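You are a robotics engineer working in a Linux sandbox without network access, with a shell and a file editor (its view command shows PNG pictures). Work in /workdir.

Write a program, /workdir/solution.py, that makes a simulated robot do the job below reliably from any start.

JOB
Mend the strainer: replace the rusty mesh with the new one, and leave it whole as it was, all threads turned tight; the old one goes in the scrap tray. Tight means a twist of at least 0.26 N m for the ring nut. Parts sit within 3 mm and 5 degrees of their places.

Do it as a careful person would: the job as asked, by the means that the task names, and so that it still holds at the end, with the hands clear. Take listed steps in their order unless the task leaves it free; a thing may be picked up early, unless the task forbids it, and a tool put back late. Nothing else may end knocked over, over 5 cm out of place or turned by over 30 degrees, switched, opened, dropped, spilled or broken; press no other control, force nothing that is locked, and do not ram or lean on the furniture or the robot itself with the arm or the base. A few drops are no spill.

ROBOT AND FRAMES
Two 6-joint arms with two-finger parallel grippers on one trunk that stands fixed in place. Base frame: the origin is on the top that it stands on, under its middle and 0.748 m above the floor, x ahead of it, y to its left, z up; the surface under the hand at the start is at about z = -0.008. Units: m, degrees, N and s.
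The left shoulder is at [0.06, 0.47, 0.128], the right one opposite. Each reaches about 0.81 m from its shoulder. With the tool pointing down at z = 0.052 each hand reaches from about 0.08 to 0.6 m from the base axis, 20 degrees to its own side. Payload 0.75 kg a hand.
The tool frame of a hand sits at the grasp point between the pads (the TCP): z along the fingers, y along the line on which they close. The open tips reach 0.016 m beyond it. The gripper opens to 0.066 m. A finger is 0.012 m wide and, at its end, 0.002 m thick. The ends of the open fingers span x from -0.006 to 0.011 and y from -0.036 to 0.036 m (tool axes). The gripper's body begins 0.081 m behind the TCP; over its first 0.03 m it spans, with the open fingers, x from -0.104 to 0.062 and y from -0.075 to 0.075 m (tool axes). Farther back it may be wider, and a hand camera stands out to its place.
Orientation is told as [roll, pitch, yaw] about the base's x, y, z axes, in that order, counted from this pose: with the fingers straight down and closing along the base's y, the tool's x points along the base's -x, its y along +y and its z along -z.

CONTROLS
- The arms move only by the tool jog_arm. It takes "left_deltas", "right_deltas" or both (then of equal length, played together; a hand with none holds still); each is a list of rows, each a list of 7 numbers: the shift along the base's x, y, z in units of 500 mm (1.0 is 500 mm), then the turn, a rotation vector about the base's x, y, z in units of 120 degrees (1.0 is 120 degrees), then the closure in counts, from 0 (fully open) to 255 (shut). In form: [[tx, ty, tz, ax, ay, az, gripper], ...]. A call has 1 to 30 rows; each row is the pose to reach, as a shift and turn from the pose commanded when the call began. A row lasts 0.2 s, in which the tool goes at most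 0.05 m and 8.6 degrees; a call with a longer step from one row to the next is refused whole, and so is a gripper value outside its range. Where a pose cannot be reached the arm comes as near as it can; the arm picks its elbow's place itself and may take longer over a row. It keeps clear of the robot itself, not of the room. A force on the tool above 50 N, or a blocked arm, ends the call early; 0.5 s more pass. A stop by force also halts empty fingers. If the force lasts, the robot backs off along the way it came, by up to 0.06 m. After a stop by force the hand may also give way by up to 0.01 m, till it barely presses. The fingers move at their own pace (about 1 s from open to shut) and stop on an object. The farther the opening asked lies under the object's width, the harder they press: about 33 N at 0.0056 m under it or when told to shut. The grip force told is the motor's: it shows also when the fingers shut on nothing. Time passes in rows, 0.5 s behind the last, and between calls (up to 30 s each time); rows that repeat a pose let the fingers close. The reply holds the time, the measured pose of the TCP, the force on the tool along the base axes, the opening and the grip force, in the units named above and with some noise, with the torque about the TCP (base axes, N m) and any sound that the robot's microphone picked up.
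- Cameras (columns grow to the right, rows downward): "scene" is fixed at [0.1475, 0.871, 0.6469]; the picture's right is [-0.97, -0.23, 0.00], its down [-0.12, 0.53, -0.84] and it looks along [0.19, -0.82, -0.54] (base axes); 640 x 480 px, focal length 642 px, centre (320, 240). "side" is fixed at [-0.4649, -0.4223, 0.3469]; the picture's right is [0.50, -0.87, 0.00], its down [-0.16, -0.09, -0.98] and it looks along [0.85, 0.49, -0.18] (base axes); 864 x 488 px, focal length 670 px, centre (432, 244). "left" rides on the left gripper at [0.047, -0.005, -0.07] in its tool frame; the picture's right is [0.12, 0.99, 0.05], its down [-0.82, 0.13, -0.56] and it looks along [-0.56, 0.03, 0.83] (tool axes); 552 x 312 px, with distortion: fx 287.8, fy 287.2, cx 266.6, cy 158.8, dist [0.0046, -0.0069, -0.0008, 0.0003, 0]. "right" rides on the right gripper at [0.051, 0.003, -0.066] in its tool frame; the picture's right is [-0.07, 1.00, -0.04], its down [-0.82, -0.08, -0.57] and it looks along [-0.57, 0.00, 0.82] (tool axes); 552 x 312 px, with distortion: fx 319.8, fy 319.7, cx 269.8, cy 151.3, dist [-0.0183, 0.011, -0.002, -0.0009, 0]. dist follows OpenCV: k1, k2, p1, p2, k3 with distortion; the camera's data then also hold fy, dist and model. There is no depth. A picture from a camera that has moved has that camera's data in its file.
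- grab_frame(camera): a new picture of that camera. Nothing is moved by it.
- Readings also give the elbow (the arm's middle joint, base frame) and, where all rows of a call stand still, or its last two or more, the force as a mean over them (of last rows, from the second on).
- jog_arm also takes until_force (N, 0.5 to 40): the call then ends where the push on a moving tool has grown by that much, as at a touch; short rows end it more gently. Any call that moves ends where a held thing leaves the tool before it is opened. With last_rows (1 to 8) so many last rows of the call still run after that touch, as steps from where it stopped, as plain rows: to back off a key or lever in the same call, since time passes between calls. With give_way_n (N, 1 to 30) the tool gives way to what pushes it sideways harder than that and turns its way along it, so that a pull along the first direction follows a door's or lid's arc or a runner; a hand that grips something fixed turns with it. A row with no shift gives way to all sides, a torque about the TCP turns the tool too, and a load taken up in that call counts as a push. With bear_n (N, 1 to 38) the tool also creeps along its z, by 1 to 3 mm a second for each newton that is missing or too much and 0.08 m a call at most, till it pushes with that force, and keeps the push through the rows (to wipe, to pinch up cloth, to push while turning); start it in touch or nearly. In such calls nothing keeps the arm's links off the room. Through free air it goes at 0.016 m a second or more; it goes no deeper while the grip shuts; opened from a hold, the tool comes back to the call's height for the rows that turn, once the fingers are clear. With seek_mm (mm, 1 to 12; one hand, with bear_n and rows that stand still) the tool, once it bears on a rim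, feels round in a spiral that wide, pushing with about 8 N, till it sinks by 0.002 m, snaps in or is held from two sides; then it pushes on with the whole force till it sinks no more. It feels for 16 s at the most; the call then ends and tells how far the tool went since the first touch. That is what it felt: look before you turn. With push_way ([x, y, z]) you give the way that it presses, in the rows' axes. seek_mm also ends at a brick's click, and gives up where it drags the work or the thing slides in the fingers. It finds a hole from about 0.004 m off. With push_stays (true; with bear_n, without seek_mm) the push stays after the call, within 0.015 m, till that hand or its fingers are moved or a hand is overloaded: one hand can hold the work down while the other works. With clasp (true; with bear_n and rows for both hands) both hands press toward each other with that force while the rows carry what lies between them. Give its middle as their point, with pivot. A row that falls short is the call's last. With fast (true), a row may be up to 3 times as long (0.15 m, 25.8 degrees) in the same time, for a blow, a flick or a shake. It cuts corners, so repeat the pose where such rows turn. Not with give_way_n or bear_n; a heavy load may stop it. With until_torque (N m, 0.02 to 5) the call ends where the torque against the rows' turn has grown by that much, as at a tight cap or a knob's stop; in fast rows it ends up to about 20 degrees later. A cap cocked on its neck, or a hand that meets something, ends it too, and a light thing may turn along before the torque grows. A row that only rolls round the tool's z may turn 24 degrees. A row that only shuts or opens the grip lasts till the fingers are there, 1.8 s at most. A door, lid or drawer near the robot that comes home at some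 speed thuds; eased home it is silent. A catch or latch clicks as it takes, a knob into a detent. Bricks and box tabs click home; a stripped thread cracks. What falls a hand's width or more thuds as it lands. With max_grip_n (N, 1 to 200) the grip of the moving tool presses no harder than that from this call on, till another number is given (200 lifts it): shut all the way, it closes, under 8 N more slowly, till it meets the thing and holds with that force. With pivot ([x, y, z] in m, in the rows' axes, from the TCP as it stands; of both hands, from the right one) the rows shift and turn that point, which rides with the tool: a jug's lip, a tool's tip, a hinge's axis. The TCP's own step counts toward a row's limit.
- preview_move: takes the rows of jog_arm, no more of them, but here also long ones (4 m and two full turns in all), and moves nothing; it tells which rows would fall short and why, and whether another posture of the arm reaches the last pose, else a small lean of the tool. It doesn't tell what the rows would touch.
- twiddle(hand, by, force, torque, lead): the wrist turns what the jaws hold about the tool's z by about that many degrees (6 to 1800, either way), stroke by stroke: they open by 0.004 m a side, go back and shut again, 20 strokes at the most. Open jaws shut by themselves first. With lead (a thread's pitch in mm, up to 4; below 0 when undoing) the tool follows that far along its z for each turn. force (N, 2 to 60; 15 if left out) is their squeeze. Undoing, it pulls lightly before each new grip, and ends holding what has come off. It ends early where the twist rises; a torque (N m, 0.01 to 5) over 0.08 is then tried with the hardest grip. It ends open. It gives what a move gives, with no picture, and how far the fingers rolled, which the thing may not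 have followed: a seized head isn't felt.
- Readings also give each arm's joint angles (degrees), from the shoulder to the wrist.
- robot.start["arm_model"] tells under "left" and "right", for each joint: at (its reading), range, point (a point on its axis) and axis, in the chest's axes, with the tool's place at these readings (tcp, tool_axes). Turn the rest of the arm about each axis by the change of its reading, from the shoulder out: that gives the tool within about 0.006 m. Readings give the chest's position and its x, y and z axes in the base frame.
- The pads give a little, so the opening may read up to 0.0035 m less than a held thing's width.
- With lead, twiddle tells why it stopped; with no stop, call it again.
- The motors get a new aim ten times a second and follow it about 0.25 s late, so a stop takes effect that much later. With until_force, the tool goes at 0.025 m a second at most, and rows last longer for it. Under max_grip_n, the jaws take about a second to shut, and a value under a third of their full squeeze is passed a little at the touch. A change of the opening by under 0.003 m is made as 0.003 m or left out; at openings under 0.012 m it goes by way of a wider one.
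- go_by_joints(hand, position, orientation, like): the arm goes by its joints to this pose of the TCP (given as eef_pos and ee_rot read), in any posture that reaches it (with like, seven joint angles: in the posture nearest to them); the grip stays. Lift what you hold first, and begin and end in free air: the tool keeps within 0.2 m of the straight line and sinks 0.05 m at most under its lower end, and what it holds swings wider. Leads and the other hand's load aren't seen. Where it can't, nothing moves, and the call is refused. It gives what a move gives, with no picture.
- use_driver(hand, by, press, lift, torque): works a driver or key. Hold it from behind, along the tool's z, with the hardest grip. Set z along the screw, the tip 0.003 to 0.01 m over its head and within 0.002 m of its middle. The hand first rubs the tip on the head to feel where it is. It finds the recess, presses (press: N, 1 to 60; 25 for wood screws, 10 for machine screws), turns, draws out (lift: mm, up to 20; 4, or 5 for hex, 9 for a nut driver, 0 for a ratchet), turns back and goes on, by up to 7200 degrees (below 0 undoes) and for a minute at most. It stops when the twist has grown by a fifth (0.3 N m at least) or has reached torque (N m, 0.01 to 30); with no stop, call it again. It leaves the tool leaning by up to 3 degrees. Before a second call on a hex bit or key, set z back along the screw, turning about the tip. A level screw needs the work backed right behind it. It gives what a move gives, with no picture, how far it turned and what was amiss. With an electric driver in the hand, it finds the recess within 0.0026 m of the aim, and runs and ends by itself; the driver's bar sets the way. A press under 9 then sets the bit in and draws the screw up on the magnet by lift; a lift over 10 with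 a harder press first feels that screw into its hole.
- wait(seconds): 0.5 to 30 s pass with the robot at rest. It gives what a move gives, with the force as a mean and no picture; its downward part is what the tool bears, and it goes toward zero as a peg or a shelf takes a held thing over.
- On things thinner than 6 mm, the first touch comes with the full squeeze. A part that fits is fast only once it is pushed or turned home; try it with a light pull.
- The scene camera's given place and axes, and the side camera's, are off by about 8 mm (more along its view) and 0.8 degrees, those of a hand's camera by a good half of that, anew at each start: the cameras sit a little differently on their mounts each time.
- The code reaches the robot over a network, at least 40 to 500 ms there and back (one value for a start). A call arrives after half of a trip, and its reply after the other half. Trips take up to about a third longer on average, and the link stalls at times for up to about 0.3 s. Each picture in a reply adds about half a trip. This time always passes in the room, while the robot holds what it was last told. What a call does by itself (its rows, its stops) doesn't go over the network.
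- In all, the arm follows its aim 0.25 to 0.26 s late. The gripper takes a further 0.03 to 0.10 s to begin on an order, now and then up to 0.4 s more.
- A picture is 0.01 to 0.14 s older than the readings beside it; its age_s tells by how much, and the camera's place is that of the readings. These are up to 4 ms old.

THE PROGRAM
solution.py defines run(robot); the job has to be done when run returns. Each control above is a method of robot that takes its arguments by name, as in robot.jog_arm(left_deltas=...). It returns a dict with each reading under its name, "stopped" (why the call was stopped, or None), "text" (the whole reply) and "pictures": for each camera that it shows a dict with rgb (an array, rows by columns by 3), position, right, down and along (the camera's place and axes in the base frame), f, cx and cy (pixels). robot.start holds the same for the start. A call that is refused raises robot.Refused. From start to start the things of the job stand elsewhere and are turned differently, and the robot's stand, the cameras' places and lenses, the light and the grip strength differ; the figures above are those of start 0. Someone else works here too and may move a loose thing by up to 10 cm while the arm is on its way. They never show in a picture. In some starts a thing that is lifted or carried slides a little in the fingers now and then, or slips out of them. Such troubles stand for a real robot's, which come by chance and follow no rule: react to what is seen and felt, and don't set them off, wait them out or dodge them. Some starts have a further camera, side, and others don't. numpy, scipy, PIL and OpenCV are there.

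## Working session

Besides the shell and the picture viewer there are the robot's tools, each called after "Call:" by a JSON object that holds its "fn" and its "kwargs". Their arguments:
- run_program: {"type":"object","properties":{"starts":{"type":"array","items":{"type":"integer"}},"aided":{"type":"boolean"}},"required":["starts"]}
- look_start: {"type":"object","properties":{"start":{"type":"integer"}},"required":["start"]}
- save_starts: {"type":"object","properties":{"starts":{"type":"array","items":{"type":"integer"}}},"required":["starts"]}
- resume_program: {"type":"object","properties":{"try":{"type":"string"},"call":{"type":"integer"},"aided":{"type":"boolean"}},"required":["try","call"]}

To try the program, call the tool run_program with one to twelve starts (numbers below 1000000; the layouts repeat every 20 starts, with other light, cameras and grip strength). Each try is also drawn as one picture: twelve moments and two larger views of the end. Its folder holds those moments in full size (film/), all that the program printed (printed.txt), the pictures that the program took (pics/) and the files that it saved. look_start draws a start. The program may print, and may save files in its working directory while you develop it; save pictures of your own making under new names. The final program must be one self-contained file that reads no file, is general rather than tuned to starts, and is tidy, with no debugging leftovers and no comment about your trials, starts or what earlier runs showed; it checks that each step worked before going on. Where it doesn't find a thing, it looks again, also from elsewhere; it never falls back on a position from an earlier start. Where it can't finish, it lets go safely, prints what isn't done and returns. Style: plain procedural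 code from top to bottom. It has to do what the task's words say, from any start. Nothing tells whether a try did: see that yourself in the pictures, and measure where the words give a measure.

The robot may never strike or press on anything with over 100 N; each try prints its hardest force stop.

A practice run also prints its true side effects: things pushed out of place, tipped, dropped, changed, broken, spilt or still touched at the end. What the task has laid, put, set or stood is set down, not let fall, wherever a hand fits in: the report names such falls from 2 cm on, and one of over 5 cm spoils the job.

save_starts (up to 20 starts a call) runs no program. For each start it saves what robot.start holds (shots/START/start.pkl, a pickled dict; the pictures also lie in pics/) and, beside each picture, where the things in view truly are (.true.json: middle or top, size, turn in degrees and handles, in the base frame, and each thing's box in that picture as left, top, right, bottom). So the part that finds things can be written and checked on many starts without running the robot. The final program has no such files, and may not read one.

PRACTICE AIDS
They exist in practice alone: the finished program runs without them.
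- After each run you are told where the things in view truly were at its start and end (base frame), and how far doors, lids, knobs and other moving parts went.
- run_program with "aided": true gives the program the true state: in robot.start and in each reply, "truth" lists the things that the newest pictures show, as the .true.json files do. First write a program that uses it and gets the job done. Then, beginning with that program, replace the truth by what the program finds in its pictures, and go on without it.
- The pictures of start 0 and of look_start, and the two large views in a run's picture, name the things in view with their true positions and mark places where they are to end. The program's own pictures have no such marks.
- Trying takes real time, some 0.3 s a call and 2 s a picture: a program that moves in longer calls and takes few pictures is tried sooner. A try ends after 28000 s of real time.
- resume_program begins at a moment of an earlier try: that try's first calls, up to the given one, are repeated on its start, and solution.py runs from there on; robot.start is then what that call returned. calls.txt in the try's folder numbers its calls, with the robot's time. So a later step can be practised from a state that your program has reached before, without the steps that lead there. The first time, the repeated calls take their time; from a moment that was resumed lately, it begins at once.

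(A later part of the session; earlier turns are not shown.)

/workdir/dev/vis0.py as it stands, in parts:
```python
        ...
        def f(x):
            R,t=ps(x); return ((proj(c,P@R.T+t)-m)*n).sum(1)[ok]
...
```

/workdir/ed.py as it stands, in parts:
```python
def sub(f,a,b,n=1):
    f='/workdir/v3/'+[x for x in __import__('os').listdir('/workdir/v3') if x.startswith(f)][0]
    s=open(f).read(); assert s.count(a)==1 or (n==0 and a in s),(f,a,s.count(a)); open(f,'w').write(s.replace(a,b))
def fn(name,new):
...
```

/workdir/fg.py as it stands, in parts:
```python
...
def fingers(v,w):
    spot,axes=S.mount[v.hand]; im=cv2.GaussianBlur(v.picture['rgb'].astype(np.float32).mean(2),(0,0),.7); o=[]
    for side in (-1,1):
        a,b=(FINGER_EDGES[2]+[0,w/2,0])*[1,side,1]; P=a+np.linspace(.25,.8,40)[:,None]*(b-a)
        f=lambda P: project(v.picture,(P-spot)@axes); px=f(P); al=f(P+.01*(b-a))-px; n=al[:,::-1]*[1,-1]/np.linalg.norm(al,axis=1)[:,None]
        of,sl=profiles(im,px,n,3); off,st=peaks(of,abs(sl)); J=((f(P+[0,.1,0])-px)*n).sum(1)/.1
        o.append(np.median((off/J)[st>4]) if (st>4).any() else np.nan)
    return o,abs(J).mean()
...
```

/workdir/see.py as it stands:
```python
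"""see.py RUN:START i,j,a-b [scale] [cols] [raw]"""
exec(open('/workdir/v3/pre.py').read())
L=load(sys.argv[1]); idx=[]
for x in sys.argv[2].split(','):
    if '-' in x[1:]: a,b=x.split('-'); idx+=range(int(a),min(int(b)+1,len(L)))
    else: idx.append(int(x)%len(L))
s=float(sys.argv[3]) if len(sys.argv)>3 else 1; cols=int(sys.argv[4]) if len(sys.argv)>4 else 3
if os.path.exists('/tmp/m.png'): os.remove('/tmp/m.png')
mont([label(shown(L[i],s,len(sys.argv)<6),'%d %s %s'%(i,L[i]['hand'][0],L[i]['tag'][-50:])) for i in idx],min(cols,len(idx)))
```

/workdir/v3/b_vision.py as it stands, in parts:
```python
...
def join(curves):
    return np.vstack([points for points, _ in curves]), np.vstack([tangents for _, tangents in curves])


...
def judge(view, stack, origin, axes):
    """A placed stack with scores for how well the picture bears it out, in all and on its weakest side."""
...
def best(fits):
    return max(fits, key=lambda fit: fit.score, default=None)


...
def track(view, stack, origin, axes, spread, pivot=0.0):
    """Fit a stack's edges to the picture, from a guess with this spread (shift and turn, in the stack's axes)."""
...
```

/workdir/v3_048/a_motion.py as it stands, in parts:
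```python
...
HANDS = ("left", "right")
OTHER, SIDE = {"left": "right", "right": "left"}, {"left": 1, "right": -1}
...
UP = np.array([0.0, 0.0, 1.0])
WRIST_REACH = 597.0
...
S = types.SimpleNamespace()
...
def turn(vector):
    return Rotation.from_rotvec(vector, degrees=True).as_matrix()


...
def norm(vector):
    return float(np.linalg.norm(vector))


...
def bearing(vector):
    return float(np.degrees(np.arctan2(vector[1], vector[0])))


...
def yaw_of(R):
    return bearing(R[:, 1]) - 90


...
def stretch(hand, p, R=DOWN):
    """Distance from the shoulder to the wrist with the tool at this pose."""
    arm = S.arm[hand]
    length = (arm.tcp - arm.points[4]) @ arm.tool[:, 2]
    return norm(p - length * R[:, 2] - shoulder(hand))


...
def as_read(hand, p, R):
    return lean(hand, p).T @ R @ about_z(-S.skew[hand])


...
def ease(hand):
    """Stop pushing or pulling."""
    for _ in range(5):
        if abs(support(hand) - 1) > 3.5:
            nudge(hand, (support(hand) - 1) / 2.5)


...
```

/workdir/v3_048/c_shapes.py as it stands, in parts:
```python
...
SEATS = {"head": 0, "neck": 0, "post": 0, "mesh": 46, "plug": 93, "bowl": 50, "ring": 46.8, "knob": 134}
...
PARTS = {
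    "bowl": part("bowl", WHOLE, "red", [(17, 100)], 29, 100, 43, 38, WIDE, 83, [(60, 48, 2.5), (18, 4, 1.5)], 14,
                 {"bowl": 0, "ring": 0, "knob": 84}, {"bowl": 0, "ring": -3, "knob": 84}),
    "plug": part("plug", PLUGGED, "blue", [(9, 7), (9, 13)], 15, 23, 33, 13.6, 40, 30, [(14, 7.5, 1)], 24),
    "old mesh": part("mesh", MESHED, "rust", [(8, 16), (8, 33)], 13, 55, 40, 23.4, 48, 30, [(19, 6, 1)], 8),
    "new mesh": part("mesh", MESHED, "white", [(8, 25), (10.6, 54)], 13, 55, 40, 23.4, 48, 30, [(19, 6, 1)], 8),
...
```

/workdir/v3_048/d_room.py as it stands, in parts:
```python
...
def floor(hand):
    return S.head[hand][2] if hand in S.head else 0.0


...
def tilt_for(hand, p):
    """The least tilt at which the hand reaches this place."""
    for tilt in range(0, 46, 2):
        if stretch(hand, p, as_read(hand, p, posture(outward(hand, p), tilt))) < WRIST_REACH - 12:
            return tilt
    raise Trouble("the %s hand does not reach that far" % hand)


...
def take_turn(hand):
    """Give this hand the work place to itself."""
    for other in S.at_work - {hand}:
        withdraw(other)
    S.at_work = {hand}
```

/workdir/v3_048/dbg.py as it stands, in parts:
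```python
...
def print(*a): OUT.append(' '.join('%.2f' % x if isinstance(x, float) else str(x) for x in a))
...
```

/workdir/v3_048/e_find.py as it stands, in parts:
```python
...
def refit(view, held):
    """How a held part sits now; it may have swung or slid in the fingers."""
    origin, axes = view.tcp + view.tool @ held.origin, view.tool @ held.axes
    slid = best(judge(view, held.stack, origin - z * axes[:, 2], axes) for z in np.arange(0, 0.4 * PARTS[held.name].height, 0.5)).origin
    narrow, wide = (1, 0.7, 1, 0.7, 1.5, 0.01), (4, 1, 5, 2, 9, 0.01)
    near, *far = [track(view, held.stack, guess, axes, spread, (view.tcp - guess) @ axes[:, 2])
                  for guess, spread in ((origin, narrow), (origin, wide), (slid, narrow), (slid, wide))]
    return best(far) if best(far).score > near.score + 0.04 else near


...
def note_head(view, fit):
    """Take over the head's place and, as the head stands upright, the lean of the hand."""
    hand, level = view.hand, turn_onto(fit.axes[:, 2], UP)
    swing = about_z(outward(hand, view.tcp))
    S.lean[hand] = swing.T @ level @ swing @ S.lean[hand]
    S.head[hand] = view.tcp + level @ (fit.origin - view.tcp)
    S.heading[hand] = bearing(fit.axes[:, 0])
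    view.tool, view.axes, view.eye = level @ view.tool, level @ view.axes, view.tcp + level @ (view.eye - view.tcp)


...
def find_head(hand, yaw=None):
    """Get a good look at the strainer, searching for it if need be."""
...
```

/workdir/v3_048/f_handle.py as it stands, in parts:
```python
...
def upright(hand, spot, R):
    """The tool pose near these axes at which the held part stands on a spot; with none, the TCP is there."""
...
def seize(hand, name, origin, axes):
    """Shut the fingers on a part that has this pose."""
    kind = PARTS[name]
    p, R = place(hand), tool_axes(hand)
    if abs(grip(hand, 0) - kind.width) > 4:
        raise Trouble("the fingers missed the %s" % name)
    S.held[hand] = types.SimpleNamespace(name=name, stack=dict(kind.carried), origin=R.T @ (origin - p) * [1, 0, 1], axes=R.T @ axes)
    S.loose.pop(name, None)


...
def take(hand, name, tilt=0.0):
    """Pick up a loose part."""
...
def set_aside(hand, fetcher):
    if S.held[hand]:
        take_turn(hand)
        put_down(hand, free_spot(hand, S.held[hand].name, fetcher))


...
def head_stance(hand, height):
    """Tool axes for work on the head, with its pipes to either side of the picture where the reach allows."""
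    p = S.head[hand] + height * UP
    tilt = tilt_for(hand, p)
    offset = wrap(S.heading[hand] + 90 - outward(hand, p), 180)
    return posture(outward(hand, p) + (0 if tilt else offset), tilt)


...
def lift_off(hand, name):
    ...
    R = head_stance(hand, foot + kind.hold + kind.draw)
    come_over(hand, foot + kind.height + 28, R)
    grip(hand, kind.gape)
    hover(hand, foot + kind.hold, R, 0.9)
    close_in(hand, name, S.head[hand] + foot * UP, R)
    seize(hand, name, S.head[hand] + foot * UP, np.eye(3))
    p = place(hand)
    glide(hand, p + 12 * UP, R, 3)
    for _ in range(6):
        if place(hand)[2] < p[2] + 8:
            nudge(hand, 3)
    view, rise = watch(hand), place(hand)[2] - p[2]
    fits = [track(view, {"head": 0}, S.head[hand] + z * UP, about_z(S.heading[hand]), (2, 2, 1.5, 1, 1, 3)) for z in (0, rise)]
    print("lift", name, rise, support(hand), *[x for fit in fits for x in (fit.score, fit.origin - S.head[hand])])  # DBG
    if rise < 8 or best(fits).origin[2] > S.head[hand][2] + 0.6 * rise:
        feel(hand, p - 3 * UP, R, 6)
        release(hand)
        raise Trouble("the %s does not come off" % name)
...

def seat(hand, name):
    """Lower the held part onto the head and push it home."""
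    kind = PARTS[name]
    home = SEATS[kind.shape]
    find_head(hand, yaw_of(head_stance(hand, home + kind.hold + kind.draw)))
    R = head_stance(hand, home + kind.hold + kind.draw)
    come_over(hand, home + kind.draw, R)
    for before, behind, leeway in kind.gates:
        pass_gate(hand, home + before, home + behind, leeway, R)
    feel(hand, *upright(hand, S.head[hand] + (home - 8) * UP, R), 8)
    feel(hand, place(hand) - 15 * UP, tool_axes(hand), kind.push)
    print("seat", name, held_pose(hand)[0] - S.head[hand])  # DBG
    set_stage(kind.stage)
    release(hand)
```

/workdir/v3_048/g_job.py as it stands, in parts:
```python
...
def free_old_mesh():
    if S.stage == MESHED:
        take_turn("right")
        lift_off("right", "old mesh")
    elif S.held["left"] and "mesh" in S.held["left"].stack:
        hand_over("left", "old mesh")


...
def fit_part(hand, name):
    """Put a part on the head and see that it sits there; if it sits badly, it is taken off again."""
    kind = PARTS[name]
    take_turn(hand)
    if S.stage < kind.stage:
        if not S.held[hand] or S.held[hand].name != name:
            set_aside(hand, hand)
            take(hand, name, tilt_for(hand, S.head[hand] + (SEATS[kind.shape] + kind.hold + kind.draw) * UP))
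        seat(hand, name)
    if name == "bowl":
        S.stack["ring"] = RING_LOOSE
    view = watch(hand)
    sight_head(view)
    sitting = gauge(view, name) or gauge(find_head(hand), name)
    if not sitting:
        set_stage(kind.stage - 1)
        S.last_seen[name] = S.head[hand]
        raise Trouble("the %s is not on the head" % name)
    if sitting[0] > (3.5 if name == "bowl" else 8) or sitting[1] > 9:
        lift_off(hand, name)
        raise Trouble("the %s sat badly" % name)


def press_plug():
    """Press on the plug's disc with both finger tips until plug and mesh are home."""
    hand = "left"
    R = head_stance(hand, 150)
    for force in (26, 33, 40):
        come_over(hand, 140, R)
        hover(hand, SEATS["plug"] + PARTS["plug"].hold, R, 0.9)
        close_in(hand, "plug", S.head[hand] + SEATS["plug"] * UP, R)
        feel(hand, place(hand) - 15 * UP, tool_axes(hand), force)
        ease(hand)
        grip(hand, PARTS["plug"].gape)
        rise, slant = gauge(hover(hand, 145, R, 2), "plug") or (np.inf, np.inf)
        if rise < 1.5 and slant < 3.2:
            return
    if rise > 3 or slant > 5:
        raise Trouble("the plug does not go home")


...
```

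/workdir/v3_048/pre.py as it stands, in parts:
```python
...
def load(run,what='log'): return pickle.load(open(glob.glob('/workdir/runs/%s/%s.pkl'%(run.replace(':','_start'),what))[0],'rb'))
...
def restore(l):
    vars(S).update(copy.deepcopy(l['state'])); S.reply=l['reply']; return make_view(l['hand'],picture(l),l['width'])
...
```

View /tmp/m.png

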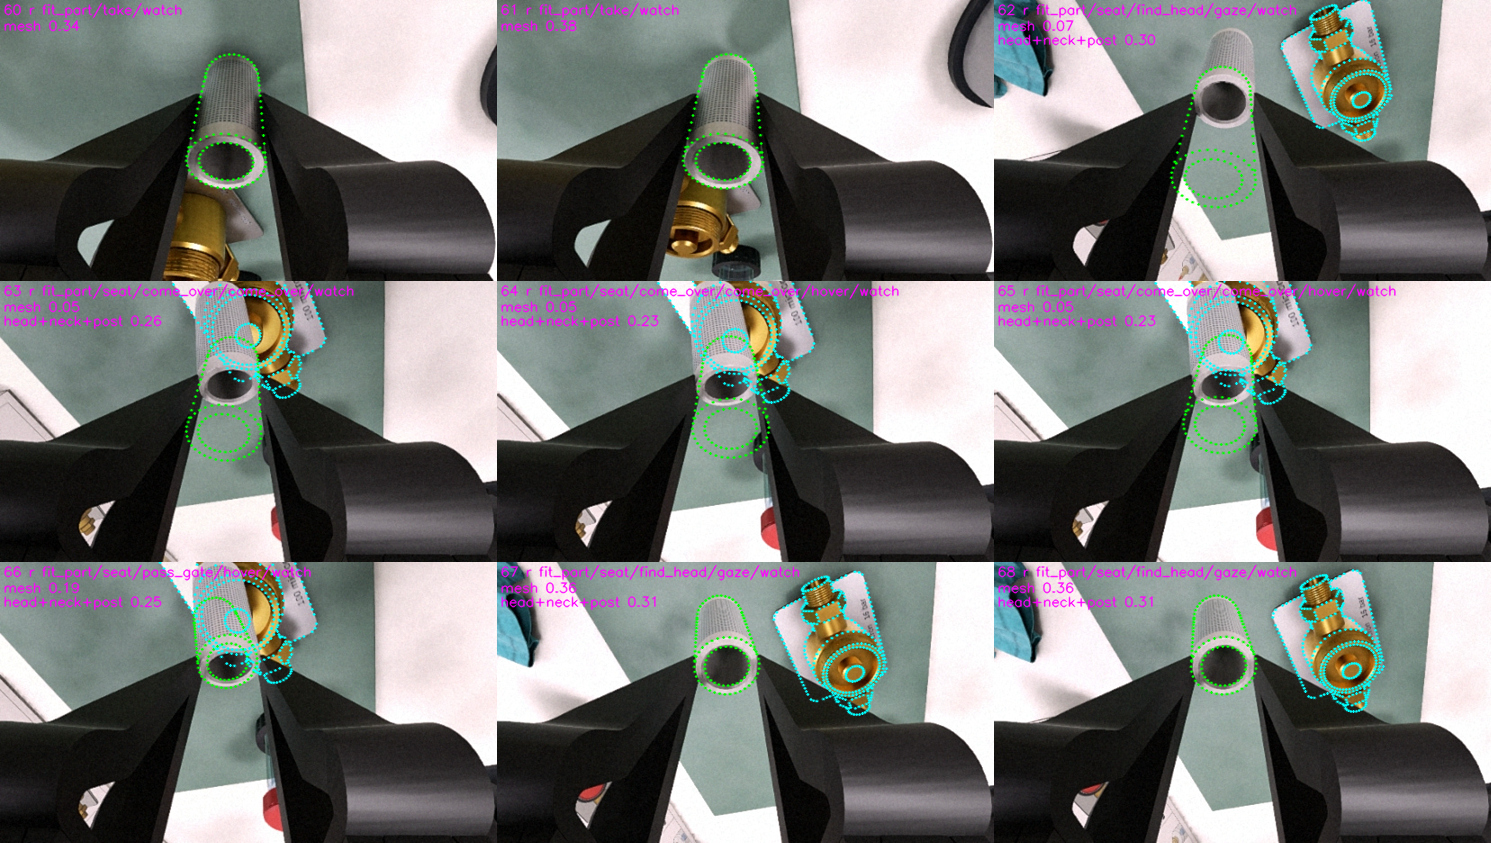

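```bash
cd /workdir && python3 tr.py 048:234 359 385 plug | cut -c1-260; python3 see.py 048:234 110-121 0.7 4; grep -n "plug\|#" runs/048_start234/out.txt | head -20
```

```text
  L109 head 0.35 d0.2,0.2,0.7 a0.1,-0.1; mesh 0.42 d-0.3,-0.4,1.5 a-0.3,0.6; T:plug 373,48 z1 y-85 t0
359 r travel/travel/glide -76.0,-283.9,244.9 y43 F 1,1,2 w48.2   
360 l find_standing/grip/nudge -25.9,329.9,247.9 y-43 F 3,-2,1 w66.0   
361 l travel/travel/glide 130.7,59.0,92.4 y-53 F -3,5,-2 w66.0   
  L110 plug 0.35 d-0.9,0.7,2.2 a0.6,-0.2; T:plug 373,48 z1 y-85 t0
362 l travel/travel/glide 138.7,48.4,57.9 y-53 F -4,5,-0 w66.0   
  L111 plug 0.36 d-0.2,0.3,-0.4 a0.2,-0.2; T:plug 373,48 z1 y-85 t0
363 l take/settle/glide 140.1,46.8,49.5 y-53 F 0,-2,2 w66.0   
364 l take/grip/nudge 140.1,46.8,49.4 y-53 F 0,-1,2 w40.0   
  L112 plug 0.33 d-0.1,-0.1,-0.1 a0.1,-0.1; T:plug 373,48 z1 y-85 t0
365 l take/settle/glide 139.6,47.5,36.5 y-53 F 0,-1,1 w40.0   
  L113 plug 0.34 d0.1,0.0,0.0 a0.1,-0.1; T:plug 373,48 z1 y-85 t0
366 l take/settle/creep 139.6,47.0,34.5 y-53 F 2,-2,2 w40.0   
  L114 plug 0.34 d-0.2,0.2,0.0 a0.1,-0.1; T:plug 373,48 z1 y-85 t0
367 l close_in/grip/nudge 139.7,47.1,34.5 y-53 F 0,-0,1 w20.0   
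368 l close_in/feel/creep 139.1,46.8,33.0 y-53 F 0,-1,2 w20.0    | 139.1,48.4,29.9/2  | 139.4,48.1,29.1/7 
371 l close_in/feel/nudge 139.5,47.9,29.1 y-53 F -1,1,7 w20.0   
372 l seize/grip/nudge 138.9,46.8,29.2 y-53 F -0,0,11 w13.6   
  L115 plug 0.27 d0.1,0.1,0.7 a-0.2,0.0; T:plug 373,46 z1 y-86 t0
373 l fit_part/take/glide 138.7,47.1,55.1 y-53 F -0,0,-3 w13.5 foot 138.8,47.1,28.5  
  L116 plug 0.28 d-0.3,-0.0,0.3 a-0.3,-0.1; T:plug 373,47 z27 y-86 t0
374 l travel/travel/glide 138.5,46.8,135.2 y-53 F -0,1,-3 w13.5 foot 138.2,46.9,108.9  
375 l travel/travel/glide -11.3,105.2,178.9 y-8 F 2,-5,2 w13.5 foot -11.2,105.0,152.6  
  L117 plug 0.38 d-0.5,-0.5,0.2 a1.0,1.5; head 0.03 d5.4,-9.1,6.9 a-0.2,2.4; T:plug 222,105 z151 y-40 t1
376 l travel/travel/glide 112.8,96.7,239.4 y-69 F -4,5,-3 w13.5 foot 112.8,96.6,213.4  
  L118 plug 0.37 d0.0,-0.6,-0.8 a0.1,1.0; head 0.30 d1.5,3.4,3.7 a-0.5,-0.1; T:plug 347,97 z211 y-103 t0
377 l travel/travel/glide -11.3,104.5,178.6 y-8 F 2,-4,0 w13.5 foot -10.9,104.4,152.0  
  L119 plug 0.35 d-0.5,-0.3,0.3 a0.1,1.3; head 0.32 d-1.7,2.0,-3.2 a1.2,-1.0; T:plug 272,55 z156 y-40 t1
378 l travel/travel/glide -10.9,25.0,147.7 y-66 F -4,7,-2 w13.5 foot -11.0,25.2,121.2  
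379 l recover/ease/nudge -10.9,24.0,146.6 y-67 F -0,1,1 w13.5 foot -11.0,24.2,120.1  
380 l recover/glide -10.2,22.5,144.6 y-67 F -1,3,-0 w13.5 foot -10.3,22.7,118.1  
381 l travel/travel/glide 72.1,81.8,171.1 y-66 F 0,1,-3 w13.5 foot 72.0,81.9,144.6  
  L120 plug 0.36 d0.0,-0.1,-0.0 a-0.2,0.2; head 0.32 d2.3,-0.7,0.1 a-1.0,0.3; T:plug 357,32 z147 y-99 t1
382 l travel/travel/glide -9.3,22.0,148.8 y-67 F -3,8,-3 w13.5 foot -9.4,22.1,122.2  
383 l recover/glide -9.2,21.7,148.8 y-67 F -1,2,1 w13.5 foot -9.2,21.7,122.2  
384 l travel/travel/glide 73.6,78.5,173.9 y-66 F 4,-6,1 w13.5 foot 73.6,78.4,147.3  
2:#0 survey t 0.00 L 0 M 0
6:#1 open_up t 32.30 L 9 M 12
14:#2 draw_plug t 253.20 L 35 M 152
15:lift plug 11.00 -2.10 0.22397669 [ 0.3  0.  -0.4] 0.16481104 [1.  5.1 9. ]
17:#3 free_old_mesh t 290.50 L 42 M 175
23:#4 scrap t 330.00 L 51 M 189
34:#5 fit_part right new mesh t 589.20 L 92 M 319
42:#6 fit_part left plug t 670.10 L 110 M 359
50:Not done: fit the plug.
51:Not done: press the plug home.
54:#7 clear_hands t 760.80 L 128 M 397
```

View /tmp/m.png

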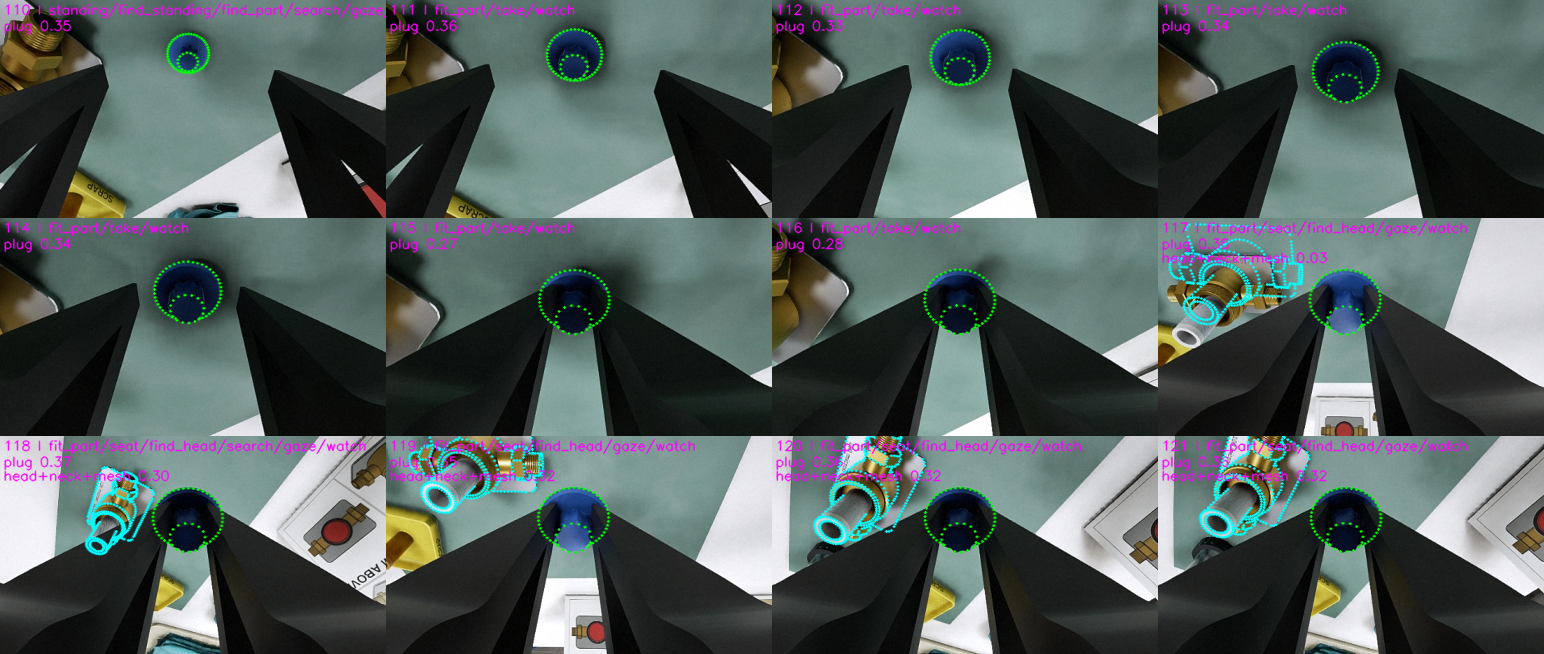

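```bash
cd /workdir && cat > c7.py <<'E'
exec(open('/workdir/v3/pre.py').read())
np.set_printoptions(precision=2)
R={}; off=[]
for d in sorted(glob.glob('/workdir/runs/04[3-8]*')):
    if not os.path.exists(d+'/log.pkl'): continue
    L=pickle.load(open(d+'/log.pkl','rb')); ST=pickle.load(open(d+'/steps.pkl','rb'))
    if len(ST)>1 and len(ST[1]['state']['head'])>1: h=ST[1]['state']['head']; off.append(h['left']-h['right'])
    for i,l in enumerate(L):
        h=l['state']['held'][l['hand']]; f=[x['score'] for x in l['fits'] if x['by'] in('refit','watch')]
        if h and f: R.setdefault(h.name+str(len(h.stack)),[]).append((max(f),d[14:],i,l['tag'][-30:]))
for k,r in R.items():
    r.sort(); print(k,len(r),np.percentile([x[0] for x in r],[0,1,5,50,100])); print('    ',*['%.2f %s %d %s;'%x for x in r[:7]])
print(np.sort(np.linalg.norm(np.array(off)[:,:2],axis=1)).round())
E
python3 c7.py
```

```text
bowl3 280 [0.11 0.27 0.29 0.33 0.42]
     0.11 045_start219 33 open_up/put_down/watch; 0.23 047_start204 36 open_up/lift_off/watch; 0.27 047_start208 101 art/seat/pass_gate/hover/watch; 0.27 047_start215 86 part/seat/find_head/gaze/watch; 0.27 047_start208 103 art/seat/pass_gate/hover/watch; 0.27 047_start208 102 art/seat/pass_gate/hover/watch; 0.27 048_start222 95 part/seat/find_head/gaze/watch;
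plug1 235 [0.25 0.26 0.27 0.32 0.4 ]
     0.25 047_start203 70 art/seat/come_over/hover/watch; 0.25 047_start213 73 art/seat/come_over/hover/watch; 0.26 048_start236 78 ome_over/come_over/hover/watch; 0.26 048_start238 93 art/seat/pass_gate/hover/watch; 0.26 047_start215 71 fit_part/seat/come_over/watch; 0.27 047_start213 72 fit_part/seat/come_over/watch; 0.27 048_start234 115 fit_part/take/watch;
plug2 25 [0.26 0.26 0.26 0.31 0.35]
     0.26 047_start208 43 free_old_mesh/hand_over/watch; 0.26 047_start207 46 free_old_mesh/hand_over/watch; 0.27 045_start10013 41 free_old_mesh/hand_over/watch; 0.28 048_start234 42 free_old_mesh/hand_over/watch; 0.28 045_start200 42 free_old_mesh/hand_over/watch; 0.29 047_start215 45 free_old_mesh/hand_over/watch; 0.29 048_start222 46 free_old_mesh/hand_over/watch;
old mesh1 90 [0.32 0.32 0.34 0.38 0.42]
     0.32 048_start234 86 scrap/take/watch; 0.32 047_start214 52 ap/find_tray/search/gaze/watch; 0.33 048_start234 76 ding/set_aside/free_spot/watch; 0.33 047_start208 52 ap/find_tray/search/gaze/watch; 0.34 048_start234 80 _aside/put_down/put_down/watch; 0.34 048_start238 55 scrap/put_down/put_down/watch; 0.35 048_start236 56 ap/find_tray/search/gaze/watch;
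new mesh1 251 [0.05 0.06 0.3  0.37 0.45]
     0.05 048_start226 63 seat/come_over/come_over/watch; 0.05 048_start226 65 ome_over/come_over/hover/watch; 0.05 048_start226 64 ome_over/come_over/hover/watch; 0.07 048_start226 62 part/seat/find_head/gaze/watch; 0.19 048_start226 66 art/seat/pass_gate/hover/watch; 0.21 048_start289 27 ding/set_aside/free_spot/watch; 0.22 048_start289 24 /find_standing/hand_over/watch;
[ 0.  1.  1.  1.  2.  2.  2.  2.  2.  5.  5.  6.  6.  6.  6.  7. 10. 10. 10. 10. 10. 11. 11. 11. 11. 12. 12. 13. 13. 14. 14. 15. 15. 15. 16. 17. 17.]
```

```bash
cd /workdir && python3 - <<'E'
from ed import *
sub('e_','''    slid = best(judge(view, held.stack, origin - z * axes[:, 2], axes) for z in np.arange(0, 0.4 * PARTS[held.name].height, 0.5)).origin
''','''    overlap = PARTS[held.name].height + 16 - (view.tcp - origin) @ axes[:, 2]
    slid = best(judge(view, held.stack, origin - z * axes[:, 2], axes) for z in np.arange(0, max(overlap, 3), 0.5)).origin
''')
sub('e_','''    view.tool, view.axes, view.eye = level @ view.tool,''','''    if norm((S.head.get(OTHER[hand], S.head[hand]) - S.head[hand])[:2]) > 35:
        S.head[OTHER[hand]], S.heading[OTHER[hand]] = np.r_[S.head[hand][:2], floor(OTHER[hand])], S.heading[hand]
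    view.tool, view.axes, view.eye = level @ view.tool,''')
sub('e_','''"""Take over the head's place and, as the head stands upright, the lean of the hand."""''','''"""Take over the head's place, for both hands if it has moved far, and, as it stands upright, the lean of the hand."""''')
sub('f_','''def seat(hand, name):
    """Lower the held part onto the head and push it home."""
    kind = PARTS[name]
    home = SEATS[kind.shape]
    find_head(hand, yaw_of(head_stance(hand, home + kind.hold + kind.draw)))
    R = head_stance(hand, home + kind.hold + kind.draw)
''','''def carry_height(name):
    """The TCP's height over the board when it holds this part just clear of the head."""
    kind = PARTS[name]
    return SEATS[kind.shape] + kind.hold + kind.draw


def can_seat(hand, name):
    """Whether the hand holds this part in such a way that it can bring it upright over the head."""
    if not S.held[hand] or S.held[hand].name != name:
        return False
    p, R = upright(hand, S.head[hand] + (carry_height(name) - PARTS[name].hold) * UP, head_stance(hand, carry_height(name)))
    return stretch(hand, p, as_read(hand, p, R)) < WRIST_REACH - 2


def seat(hand, name):
    """Lower the held part onto the head and push it home."""
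    kind = PARTS[name]
    home = SEATS[kind.shape]
    find_head(hand, yaw_of(head_stance(hand, carry_height(name))))
    R = head_stance(hand, carry_height(name))
''')
sub('g_','''        if not S.held[hand] or S.held[hand].name != name:
            set_aside(hand, hand)
            take(hand, name, tilt_for(hand, S.head[hand] + (SEATS[kind.shape] + kind.hold + kind.draw) * UP))
''','''        if not can_seat(hand, name):
            set_aside(hand, hand)
            take(hand, name, tilt_for(hand, S.head[hand] + carry_height(name) * UP))
''')
sub('g_','''    hand = "left"
    R = head_stance(hand, 150)
''','''    hand = "left"
    find_head(hand)
    R = head_stance(hand, 150)
''')
sub('g_','''    take_turn("right")
    for _ in range(3):
        find_tray''','''    take_turn("right")
    for _ in range(5):
        find_tray''')
sub('g_','''    for _ in range(5):
        try:''','''    for _ in range(6):
        try:''')
E
cat > c8.py <<'E'
exec(open('/workdir/v3/pre.py').read())
np.set_printoptions(precision=1)
n=0; marg=[]
for d in sorted(glob.glob('/workdir/runs/04[578]*'))[int(sys.argv[1])::2]:
    L=pickle.load(open(d+'/log.pkl','rb'))
    for i,l in enumerate(L[:-1]):
        hand=l['hand']; h=l['state']['held'][hand]; h2=L[i+1]['state']['held'][hand]
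        if h and h2:
            v=restore(l); f=refit(v,S.held[hand]); o=v.tool.T@(f.origin-v.tcp); n+=1
            if norm(o-h2.origin)>1.5: print(d[14:],i,h.name,o-h2.origin,'%.2f'%f.score,l['tag'][-30:])
            if 'seat/come_over' in l['tag'] and 'hover' not in l['tag']:
                name=h.name; p, R = upright(hand, S.head[hand] + (carry_height(name) - PARTS[name].hold) * UP, head_stance(hand, carry_height(name)))
                marg.append((round(WRIST_REACH-stretch(hand, p, as_read(hand, p, R))),name,d[14:]))
print(n,sorted(marg)[:8])
E
export OMP_NUM_THREADS=1 OPENBLAS_NUM_THREADS=1; time (python3 c8.py 0 & python3 c8.py 1; wait)
```

```text
045_start10013 82 bowl [-0.   0.2  3.5] 0.34 part/seat/find_head/gaze/watch
048_start226 62 new mesh [ 6.9  3.  36.4] 0.35 part/seat/find_head/gaze/watch
048_start226 63 new mesh [  0.5 -11.3  31.7] 0.20 seat/come_over/come_over/watch
048_start226 64 new mesh [  1.1 -11.9  30.3] 0.19 ome_over/come_over/hover/watch
048_start226 65 new mesh [  0.8 -11.7  29.2] 0.16 ome_over/come_over/hover/watch
048_start226 66 new mesh [-1.3 -0.3  0.8] 0.18 art/seat/pass_gate/hover/watch
334 [(6, 'new mesh', '048_start226'), (8, 'new mesh', '045_start216'), (10, 'new mesh', '047_start201'), (12, 'new mesh', '047_start207'), (14, 'plug', '047_start214'), (19, 'new mesh', '048_start238'), (32, 'new mesh', '048_start220'), (34, 'plug', '047_start211')]
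045_start200 41 plug [-1.3  0.3  1.9] 0.30 draw_plug/watch
045_start5010 83 bowl [ 0.4  0.1 -1.9] 0.31 fit_bowl/fit_part/take/watch
047_start203 42 plug [ 1.6 -0.1  1. ] 0.32 draw_plug/watch
047_start203 43 plug [-0.4 -0.   1.5] 0.36 free_old_mesh/hand_over/watch
047_start203 50 plug [0.8 0.1 3.3] 0.34 free_old_mesh/hand_over/watch
047_start208 69 plug [-1.5  0.1  3.1] 0.25 fit_part/seat/come_over/watch
047_start213 71 plug [-1.1  0.2  1.5] 0.30 part/seat/find_head/gaze/watch
048_start289 28 new mesh [-5.3 -4.4  3.6] 0.23 ding/set_aside/free_spot/watch
370 [(5, 'plug', '048_start222'), (7, 'new mesh', '045_start5010'), (9, 'new mesh', '047_start203'), (15, 'new mesh', '045_start218'), (16, 'bowl', '048_start222'), (18, 'plug', '047_start219'), (22, 'new mesh', '048_start289'), (23, 'plug', '047_start208')]
real	1m8.335s
user	1m58.629s
sys	0m1.882s
```

```bash
cd /workdir && grep -c "can_seat" v3/*.py && python3 see.py 048:289 21-32 0.7 4
```

```text
v3/a_motion.py:0
v3/b_vision.py:0
v3/c_shapes.py:0
v3/d_room.py:0
v3/dbg.py:0
v3/e_find.py:0
v3/f_handle.py:1
v3/g_job.py:1
v3/pre.py:0
```

View /tmp/m.png

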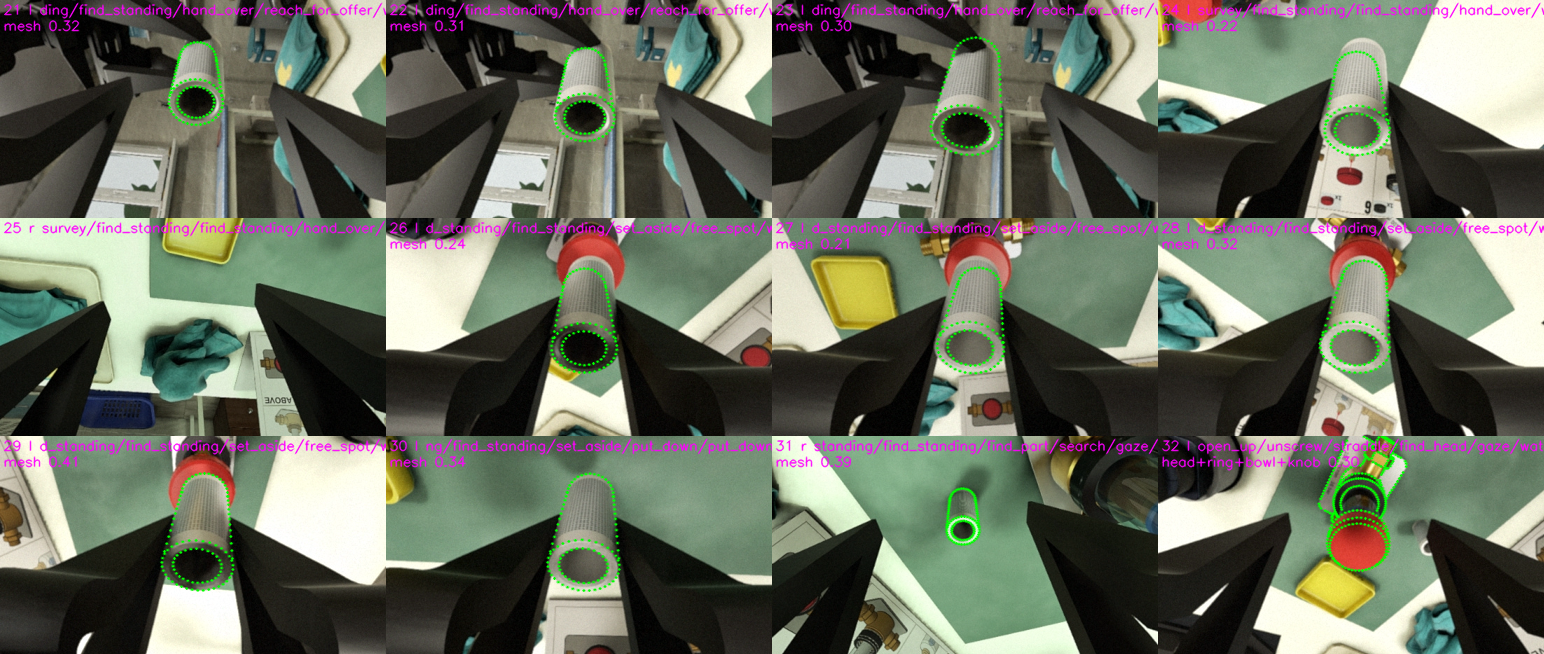

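```bash
cd /workdir && python3 - <<'E'
from ed import *
fn('refit','''
def between_pads(origin, axes):
    """A part's pose in the tool's axes once the pads have centred it."""
    return origin * [1, 0, 1], turn([0, bearing(axes[::-2, 2]), 0])


def refit(view, held):
    """How a held part sits now; it may have swung or slid in the fingers."""
    def fit_from(origin, axes, spread):
        return track(view, held.stack, origin, axes, spread, (view.tcp - origin) @ axes[:, 2])

    narrow, wide = (1, 0.7, 1, 0.7, 1.5, 0.01), (4, 1, 5, 2, 9, 0.01)
    near = fit_from(view.tcp + view.tool @ held.origin, view.tool @ held.axes, narrow)
    origin, axes = between_pads(held.origin, held.axes)
    origin, axes = view.tcp + view.tool @ origin, view.tool @ axes
    overlap = PARTS[held.name].height + 16 - (view.tcp - origin) @ axes[:, 2]
    slid = best(judge(view, held.stack, origin - z * axes[:, 2], axes) for z in np.arange(0, max(overlap, 3), 0.5)).origin
    far = best([fit_from(origin, axes, wide), fit_from(slid, axes, narrow), fit_from(slid, axes, wide)])
    return far if far.score > near.score + 0.04 else near
''')
sub('f_','''    S.held[hand] = types.SimpleNamespace(name=name, stack=dict(kind.carried), origin=R.T @ (origin - p) * [1, 0, 1], axes=R.T @ axes)
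''','''    origin, axes = between_pads(R.T @ (origin - p), R.T @ axes)
    S.held[hand] = types.SimpleNamespace(name=name, stack=dict(kind.carried), origin=origin, axes=axes)
''')
E
cat > c8.py <<'E'
exec(open('/workdir/v3/pre.py').read())
np.set_printoptions(precision=1)
n=0; gain=[]; side={}
for d in sorted(glob.glob('/workdir/runs/04[5678]*'))[int(sys.argv[1])::2]:
    L=pickle.load(open(d+'/log.pkl','rb')); cur={}
    for i,l in enumerate(L[:-1]):
        hand=l['hand']; h=l['state']['held'][hand]; h2=L[i+1]['state']['held'][hand]
        for x in HANDS:
            if not l['state']['held'][x]: cur.pop(x,None)
        if h and h2:
            v=restore(l); H=S.held[hand]; H.origin,H.axes=cur.get(hand) or between_pads(H.origin,H.axes)
            f=refit(v,H); o=v.tool.T@(f.origin-v.tcp); n+=1; cur[hand]=o,v.tool.T@f.axes
            old=judge(v,H.stack,v.tcp+v.tool@h2.origin,v.tool@h2.axes).score; gain.append(f.score-old); side.setdefault(h.name,[]).append((o[1],cur[hand][1][1,2]*57))
            if norm(o-h2.origin)>2.5: print(d[14:],i,h.name,o-h2.origin,'%.2f %.2f'%(f.score,old),l['tag'][-30:])
np.set_printoptions(precision=3); print(n,np.percentile(gain,[0,1,5,50,95,99]),np.mean(gain))
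for k,x in side.items(): print(k,np.percentile(x,[1,10,50,90,99],axis=0).T.round(1).tolist())
E
export OMP_NUM_THREADS=1 OPENBLAS_NUM_THREADS=1; time (python3 c8.py 0 & python3 c8.py 1; wait)
```

```text
045_start10013 82 bowl [-0.1  0.2  3.3] 0.35 0.27 part/seat/find_head/gaze/watch
045_start216 40 plug [ 1.1 -0.8 -2.2] 0.31 0.28 draw_plug/lift_off/watch
047_start207 45 plug [ 2.1 -0.9 -3.8] 0.31 0.30 draw_plug/watch
047_start207 46 plug [-2.5 -0.   1.7] 0.31 0.25 free_old_mesh/hand_over/watch
048_start226 62 new mesh [ 6.6  3.  36. ] 0.35 0.07 part/seat/find_head/gaze/watch
048_start226 63 new mesh [21.9 -5.9 16.6] 0.32 0.05 seat/come_over/come_over/watch
048_start226 64 new mesh [23.5 -7.2 15.4] 0.32 0.04 ome_over/come_over/hover/watch
048_start226 65 new mesh [22.6 -7.4 15.2] 0.36 0.05 ome_over/come_over/hover/watch
048_start226 66 new mesh [ 23.2   4.1 -12.7] 0.38 0.19 art/seat/pass_gate/hover/watch
048_start226 67 new mesh [ 0.4  3.6 -0.1] 0.27 0.36 part/seat/find_head/gaze/watch
048_start234 41 plug [-1.3 -0.3 -2.4] 0.38 0.32 draw_plug/watch
048_start234 42 plug [-5.1 -0.7  5.4] 0.33 0.28 free_old_mesh/hand_over/watch
355 [-0.089 -0.062 -0.031  0.002  0.039  0.226] 0.005969251907250596
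bowl [[-1.1, -0.7, 0.3, 1.3, 1.5], [-1.3, -1.0, -0.2, 0.6, 1.0]]
plug [[-1.2, -0.5, -0.1, 0.2, 0.3], [-0.9, -0.7, 0.1, 0.9, 1.6]]
old mesh [[-0.5, -0.4, -0.1, 0.1, 0.3], [-0.8, -0.2, 0.1, 0.7, 1.1]]
new mesh [[-7.6, -5.0, -0.2, 0.2, 0.4], [-0.7, -0.3, 0.4, 5.5, 8.4]]
045_start218 42 plug [ 1.6 -0.8 -2.6] 0.33 0.24 draw_plug/lift_off/watch
047_start203 50 plug [0.5 0.2 3.5] 0.36 0.39 free_old_mesh/hand_over/watch
047_start208 68 plug [ 1.6 -0.2 -3.6] 0.38 0.34 part/seat/find_head/gaze/watch
048_start289 24 new mesh [10.   3.1 -6.4] 0.37 0.22 /find_standing/hand_over/watch
048_start289 26 new mesh [ 9.4  2.9 -5.4] 0.39 0.24 ding/set_aside/free_spot/watch
048_start289 27 new mesh [ 8.9  2.7 -5.5] 0.37 0.19 ding/set_aside/free_spot/watch
048_start289 28 new mesh [ 3.5 -1.  -2. ] 0.41 0.32 ding/set_aside/free_spot/watch
391 [-0.054 -0.041 -0.023  0.002  0.047  0.093] 0.005655701939774668
bowl [[-1.5, -1.1, 0.2, 0.9, 1.4], [-1.3, -0.6, -0.2, 0.6, 1.4]]
plug [[-0.9, -0.4, -0.1, 0.1, 0.6], [-0.9, -0.7, -0.0, 0.6, 1.4]]
old mesh [[-0.4, -0.4, -0.2, 0.2, 0.4], [-0.7, -0.4, 0.4, 0.6, 0.8]]
new mesh [[-0.7, -0.5, 0.1, 1.3, 1.7], [-3.5, -2.5, -0.1, 0.9, 1.1]]
real	1m13.385s
user	2m7.776s
sys	0m2.482s
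```

```bash
cd /workdir && cat > c9.py <<'E'
exec(open('/workdir/v3/pre.py').read())
for d in sorted(glob.glob('/workdir/runs/04[578]*'))[int(sys.argv[1])::2]:
    L=pickle.load(open(d+'/log.pkl','rb')); cur=None; A=[];B=[]
    for i,l in enumerate(L[:-1]):
        hand=l['hand']; h=l['state']['held']['left']; h2=L[i+1]['state']['held']['left']
        if not h: cur=None
        if hand=='left' and h and h2 and h.name=='plug':
            v=restore(l); H=S.held[hand]; H.origin,H.axes=cur or between_pads(H.origin,H.axes)
            f=refit(v,H); o=v.tool.T@(f.origin-v.tcp); cur=o,v.tool.T@f.axes
            A.append('%4.1f,%4.1f'%tuple(h2.origin[::2])); B.append('%4.1f,%4.1f'%tuple(o[::2]))
    if A: print(d[-8:],'old',' | '.join(A[:5]+A[-3:]),'\n         new',' | '.join(B[:5]+B[-3:]))
E
export OMP_NUM_THREADS=1 OPENBLAS_NUM_THREADS=1; (python3 c9.py 0 >/tmp/a0 & python3 c9.py 1 > /tmp/a1; wait); head -26 /tmp/a0; grep -h "gate plug" runs/04[578]*/out.txt | wc -l;  grep -h "seat plug" runs/04[578]*/out.txt | wc -l
```

```text
art10013 old  1.1,28.0 |  1.0,27.6 |  1.9,27.3 |  1.4,27.6 |  1.6,27.3 |  1.6,27.3 |  0.9,28.5 |  0.7,28.7 
         new  0.7,28.5 |  0.3,28.6 |  1.9,27.6 |  1.8,26.8 |  1.7,26.6 |  1.7,26.6 |  1.6,27.4 |  1.1,28.0
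start216 old  0.9,27.5 |  0.9,27.3 |  1.6,26.4 |  0.9,27.4 |  1.0,26.7 |  1.0,26.7 |  0.9,27.4 |  0.9,27.5 
         new  2.0,25.3 |  2.1,25.7 |  1.8,25.8 |  1.5,26.3 |  1.8,25.7 |  1.8,25.7 |  1.5,26.4 |  1.4,27.1
start201 old  1.1,28.1 |  0.9,27.7 |  0.7,27.8 |  1.8,27.3 |  1.1,28.0 |  0.6,28.4 |  0.5,28.5 |  0.5,28.3 
         new  1.2,28.3 |  1.1,28.3 |  0.8,28.1 |  1.6,27.8 |  1.1,28.3 |  0.6,28.4 |  0.4,28.4 |  0.4,28.2
start204 old  0.3,28.2 |  0.2,28.1 |  0.3,27.4 |  0.5,27.6 |  0.9,27.1 |  1.0,26.8 |  0.8,27.1 |  0.8,27.2 
         new  0.1,28.3 |  0.1,28.1 |  0.3,27.4 |  0.5,27.4 |  1.2,27.1 |  1.3,26.9 |  1.2,26.9 |  0.9,27.1
start207 old  1.4,28.5 |  1.3,28.4 |  0.9,27.9 |  2.1,27.5 |  1.1,28.4 |  0.8,29.6 |  0.9,29.6 |  0.8,29.7 
         new  1.1,29.2 |  0.9,29.3 |  3.1,24.1 | -0.5,29.2 |  1.5,30.5 |  1.2,31.3 |  1.2,31.6 |  1.3,31.6
start211 old  2.3,25.3 |  2.3,25.2 |  1.7,26.2 |  1.4,26.4 |  1.2,27.1 |  1.1,27.4 |  1.2,26.7 |  1.4,26.5 
         new  2.2,25.5 |  2.3,25.3 |  1.7,26.2 |  1.3,26.7 |  1.3,27.1 |  1.1,27.4 |  1.2,27.7 |  1.3,26.8
start214 old  4.8,28.9 |  4.8,28.9 |  5.0,29.3 |  5.1,28.8 |  5.2,29.4 |  5.3,29.2 |  4.9,29.3 |  4.8,29.4 
         new  4.8,29.0 |  4.8,29.0 |  5.0,29.0 |  5.2,28.6 |  5.2,29.0 |  5.1,29.0 |  4.7,29.1 |  4.7,29.1
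start217 old  1.7,26.1 |  1.7,26.3 |  1.4,26.3 |  1.0,27.0 |  0.6,26.4 |  0.7,27.1 |  0.7,27.2 |  0.6,27.3 
         new  1.8,26.0 |  1.8,26.1 |  1.5,26.1 |  1.0,27.1 |  0.4,26.7 |  0.7,27.5 |  0.8,27.3 |  0.8,27.2
start220 old  0.4,27.3 |  0.1,27.4 | -0.3,27.7 |  0.1,27.8 |  0.3,27.4 |  0.4,27.4 |  0.2,27.3 |  0.0,27.3 
         new  0.3,27.4 |  0.1,27.3 | -0.2,27.7 |  0.2,27.8 |  0.1,27.7 |  0.5,27.5 |  0.3,27.4 |  0.1,27.6
start226 old  1.2,27.6 |  0.9,27.9 |  0.9,27.7 |  0.5,28.5 |  1.2,28.3 |  1.3,29.6 |  0.9,29.6 |  1.6,28.9 
         new  0.8,28.1 |  0.4,28.7 | -0.0,28.7 |  0.5,28.6 |  0.4,29.3 | -0.2,30.3 | -0.3,30.3 |  0.1,29.6
start234 old  4.4,29.2 |  4.3,29.3 |  4.3,30.2 |  5.7,28.2 |  5.7,28.0 | -0.9,27.7 | -1.1,27.7 | -1.3,27.8 
         new  4.4,29.2 |  4.5,29.3 |  3.0,27.8 |  0.6,33.7 |  3.5,28.4 | -0.1,27.5 | -0.2,27.5 | -0.4,27.9
start238 old  0.6,26.6 |  0.7,26.4 |  0.8,26.5 |  0.6,27.3 |  0.5,27.3 |  1.4,26.4 |  1.3,26.3 |  1.3,26.3 
         new  0.1,27.9 |  1.5,25.4 |  1.6,25.5 |  0.6,27.3 |  0.8,27.0 |  1.2,27.9 |  1.0,28.0 |  1.3,28.0
28
23
```

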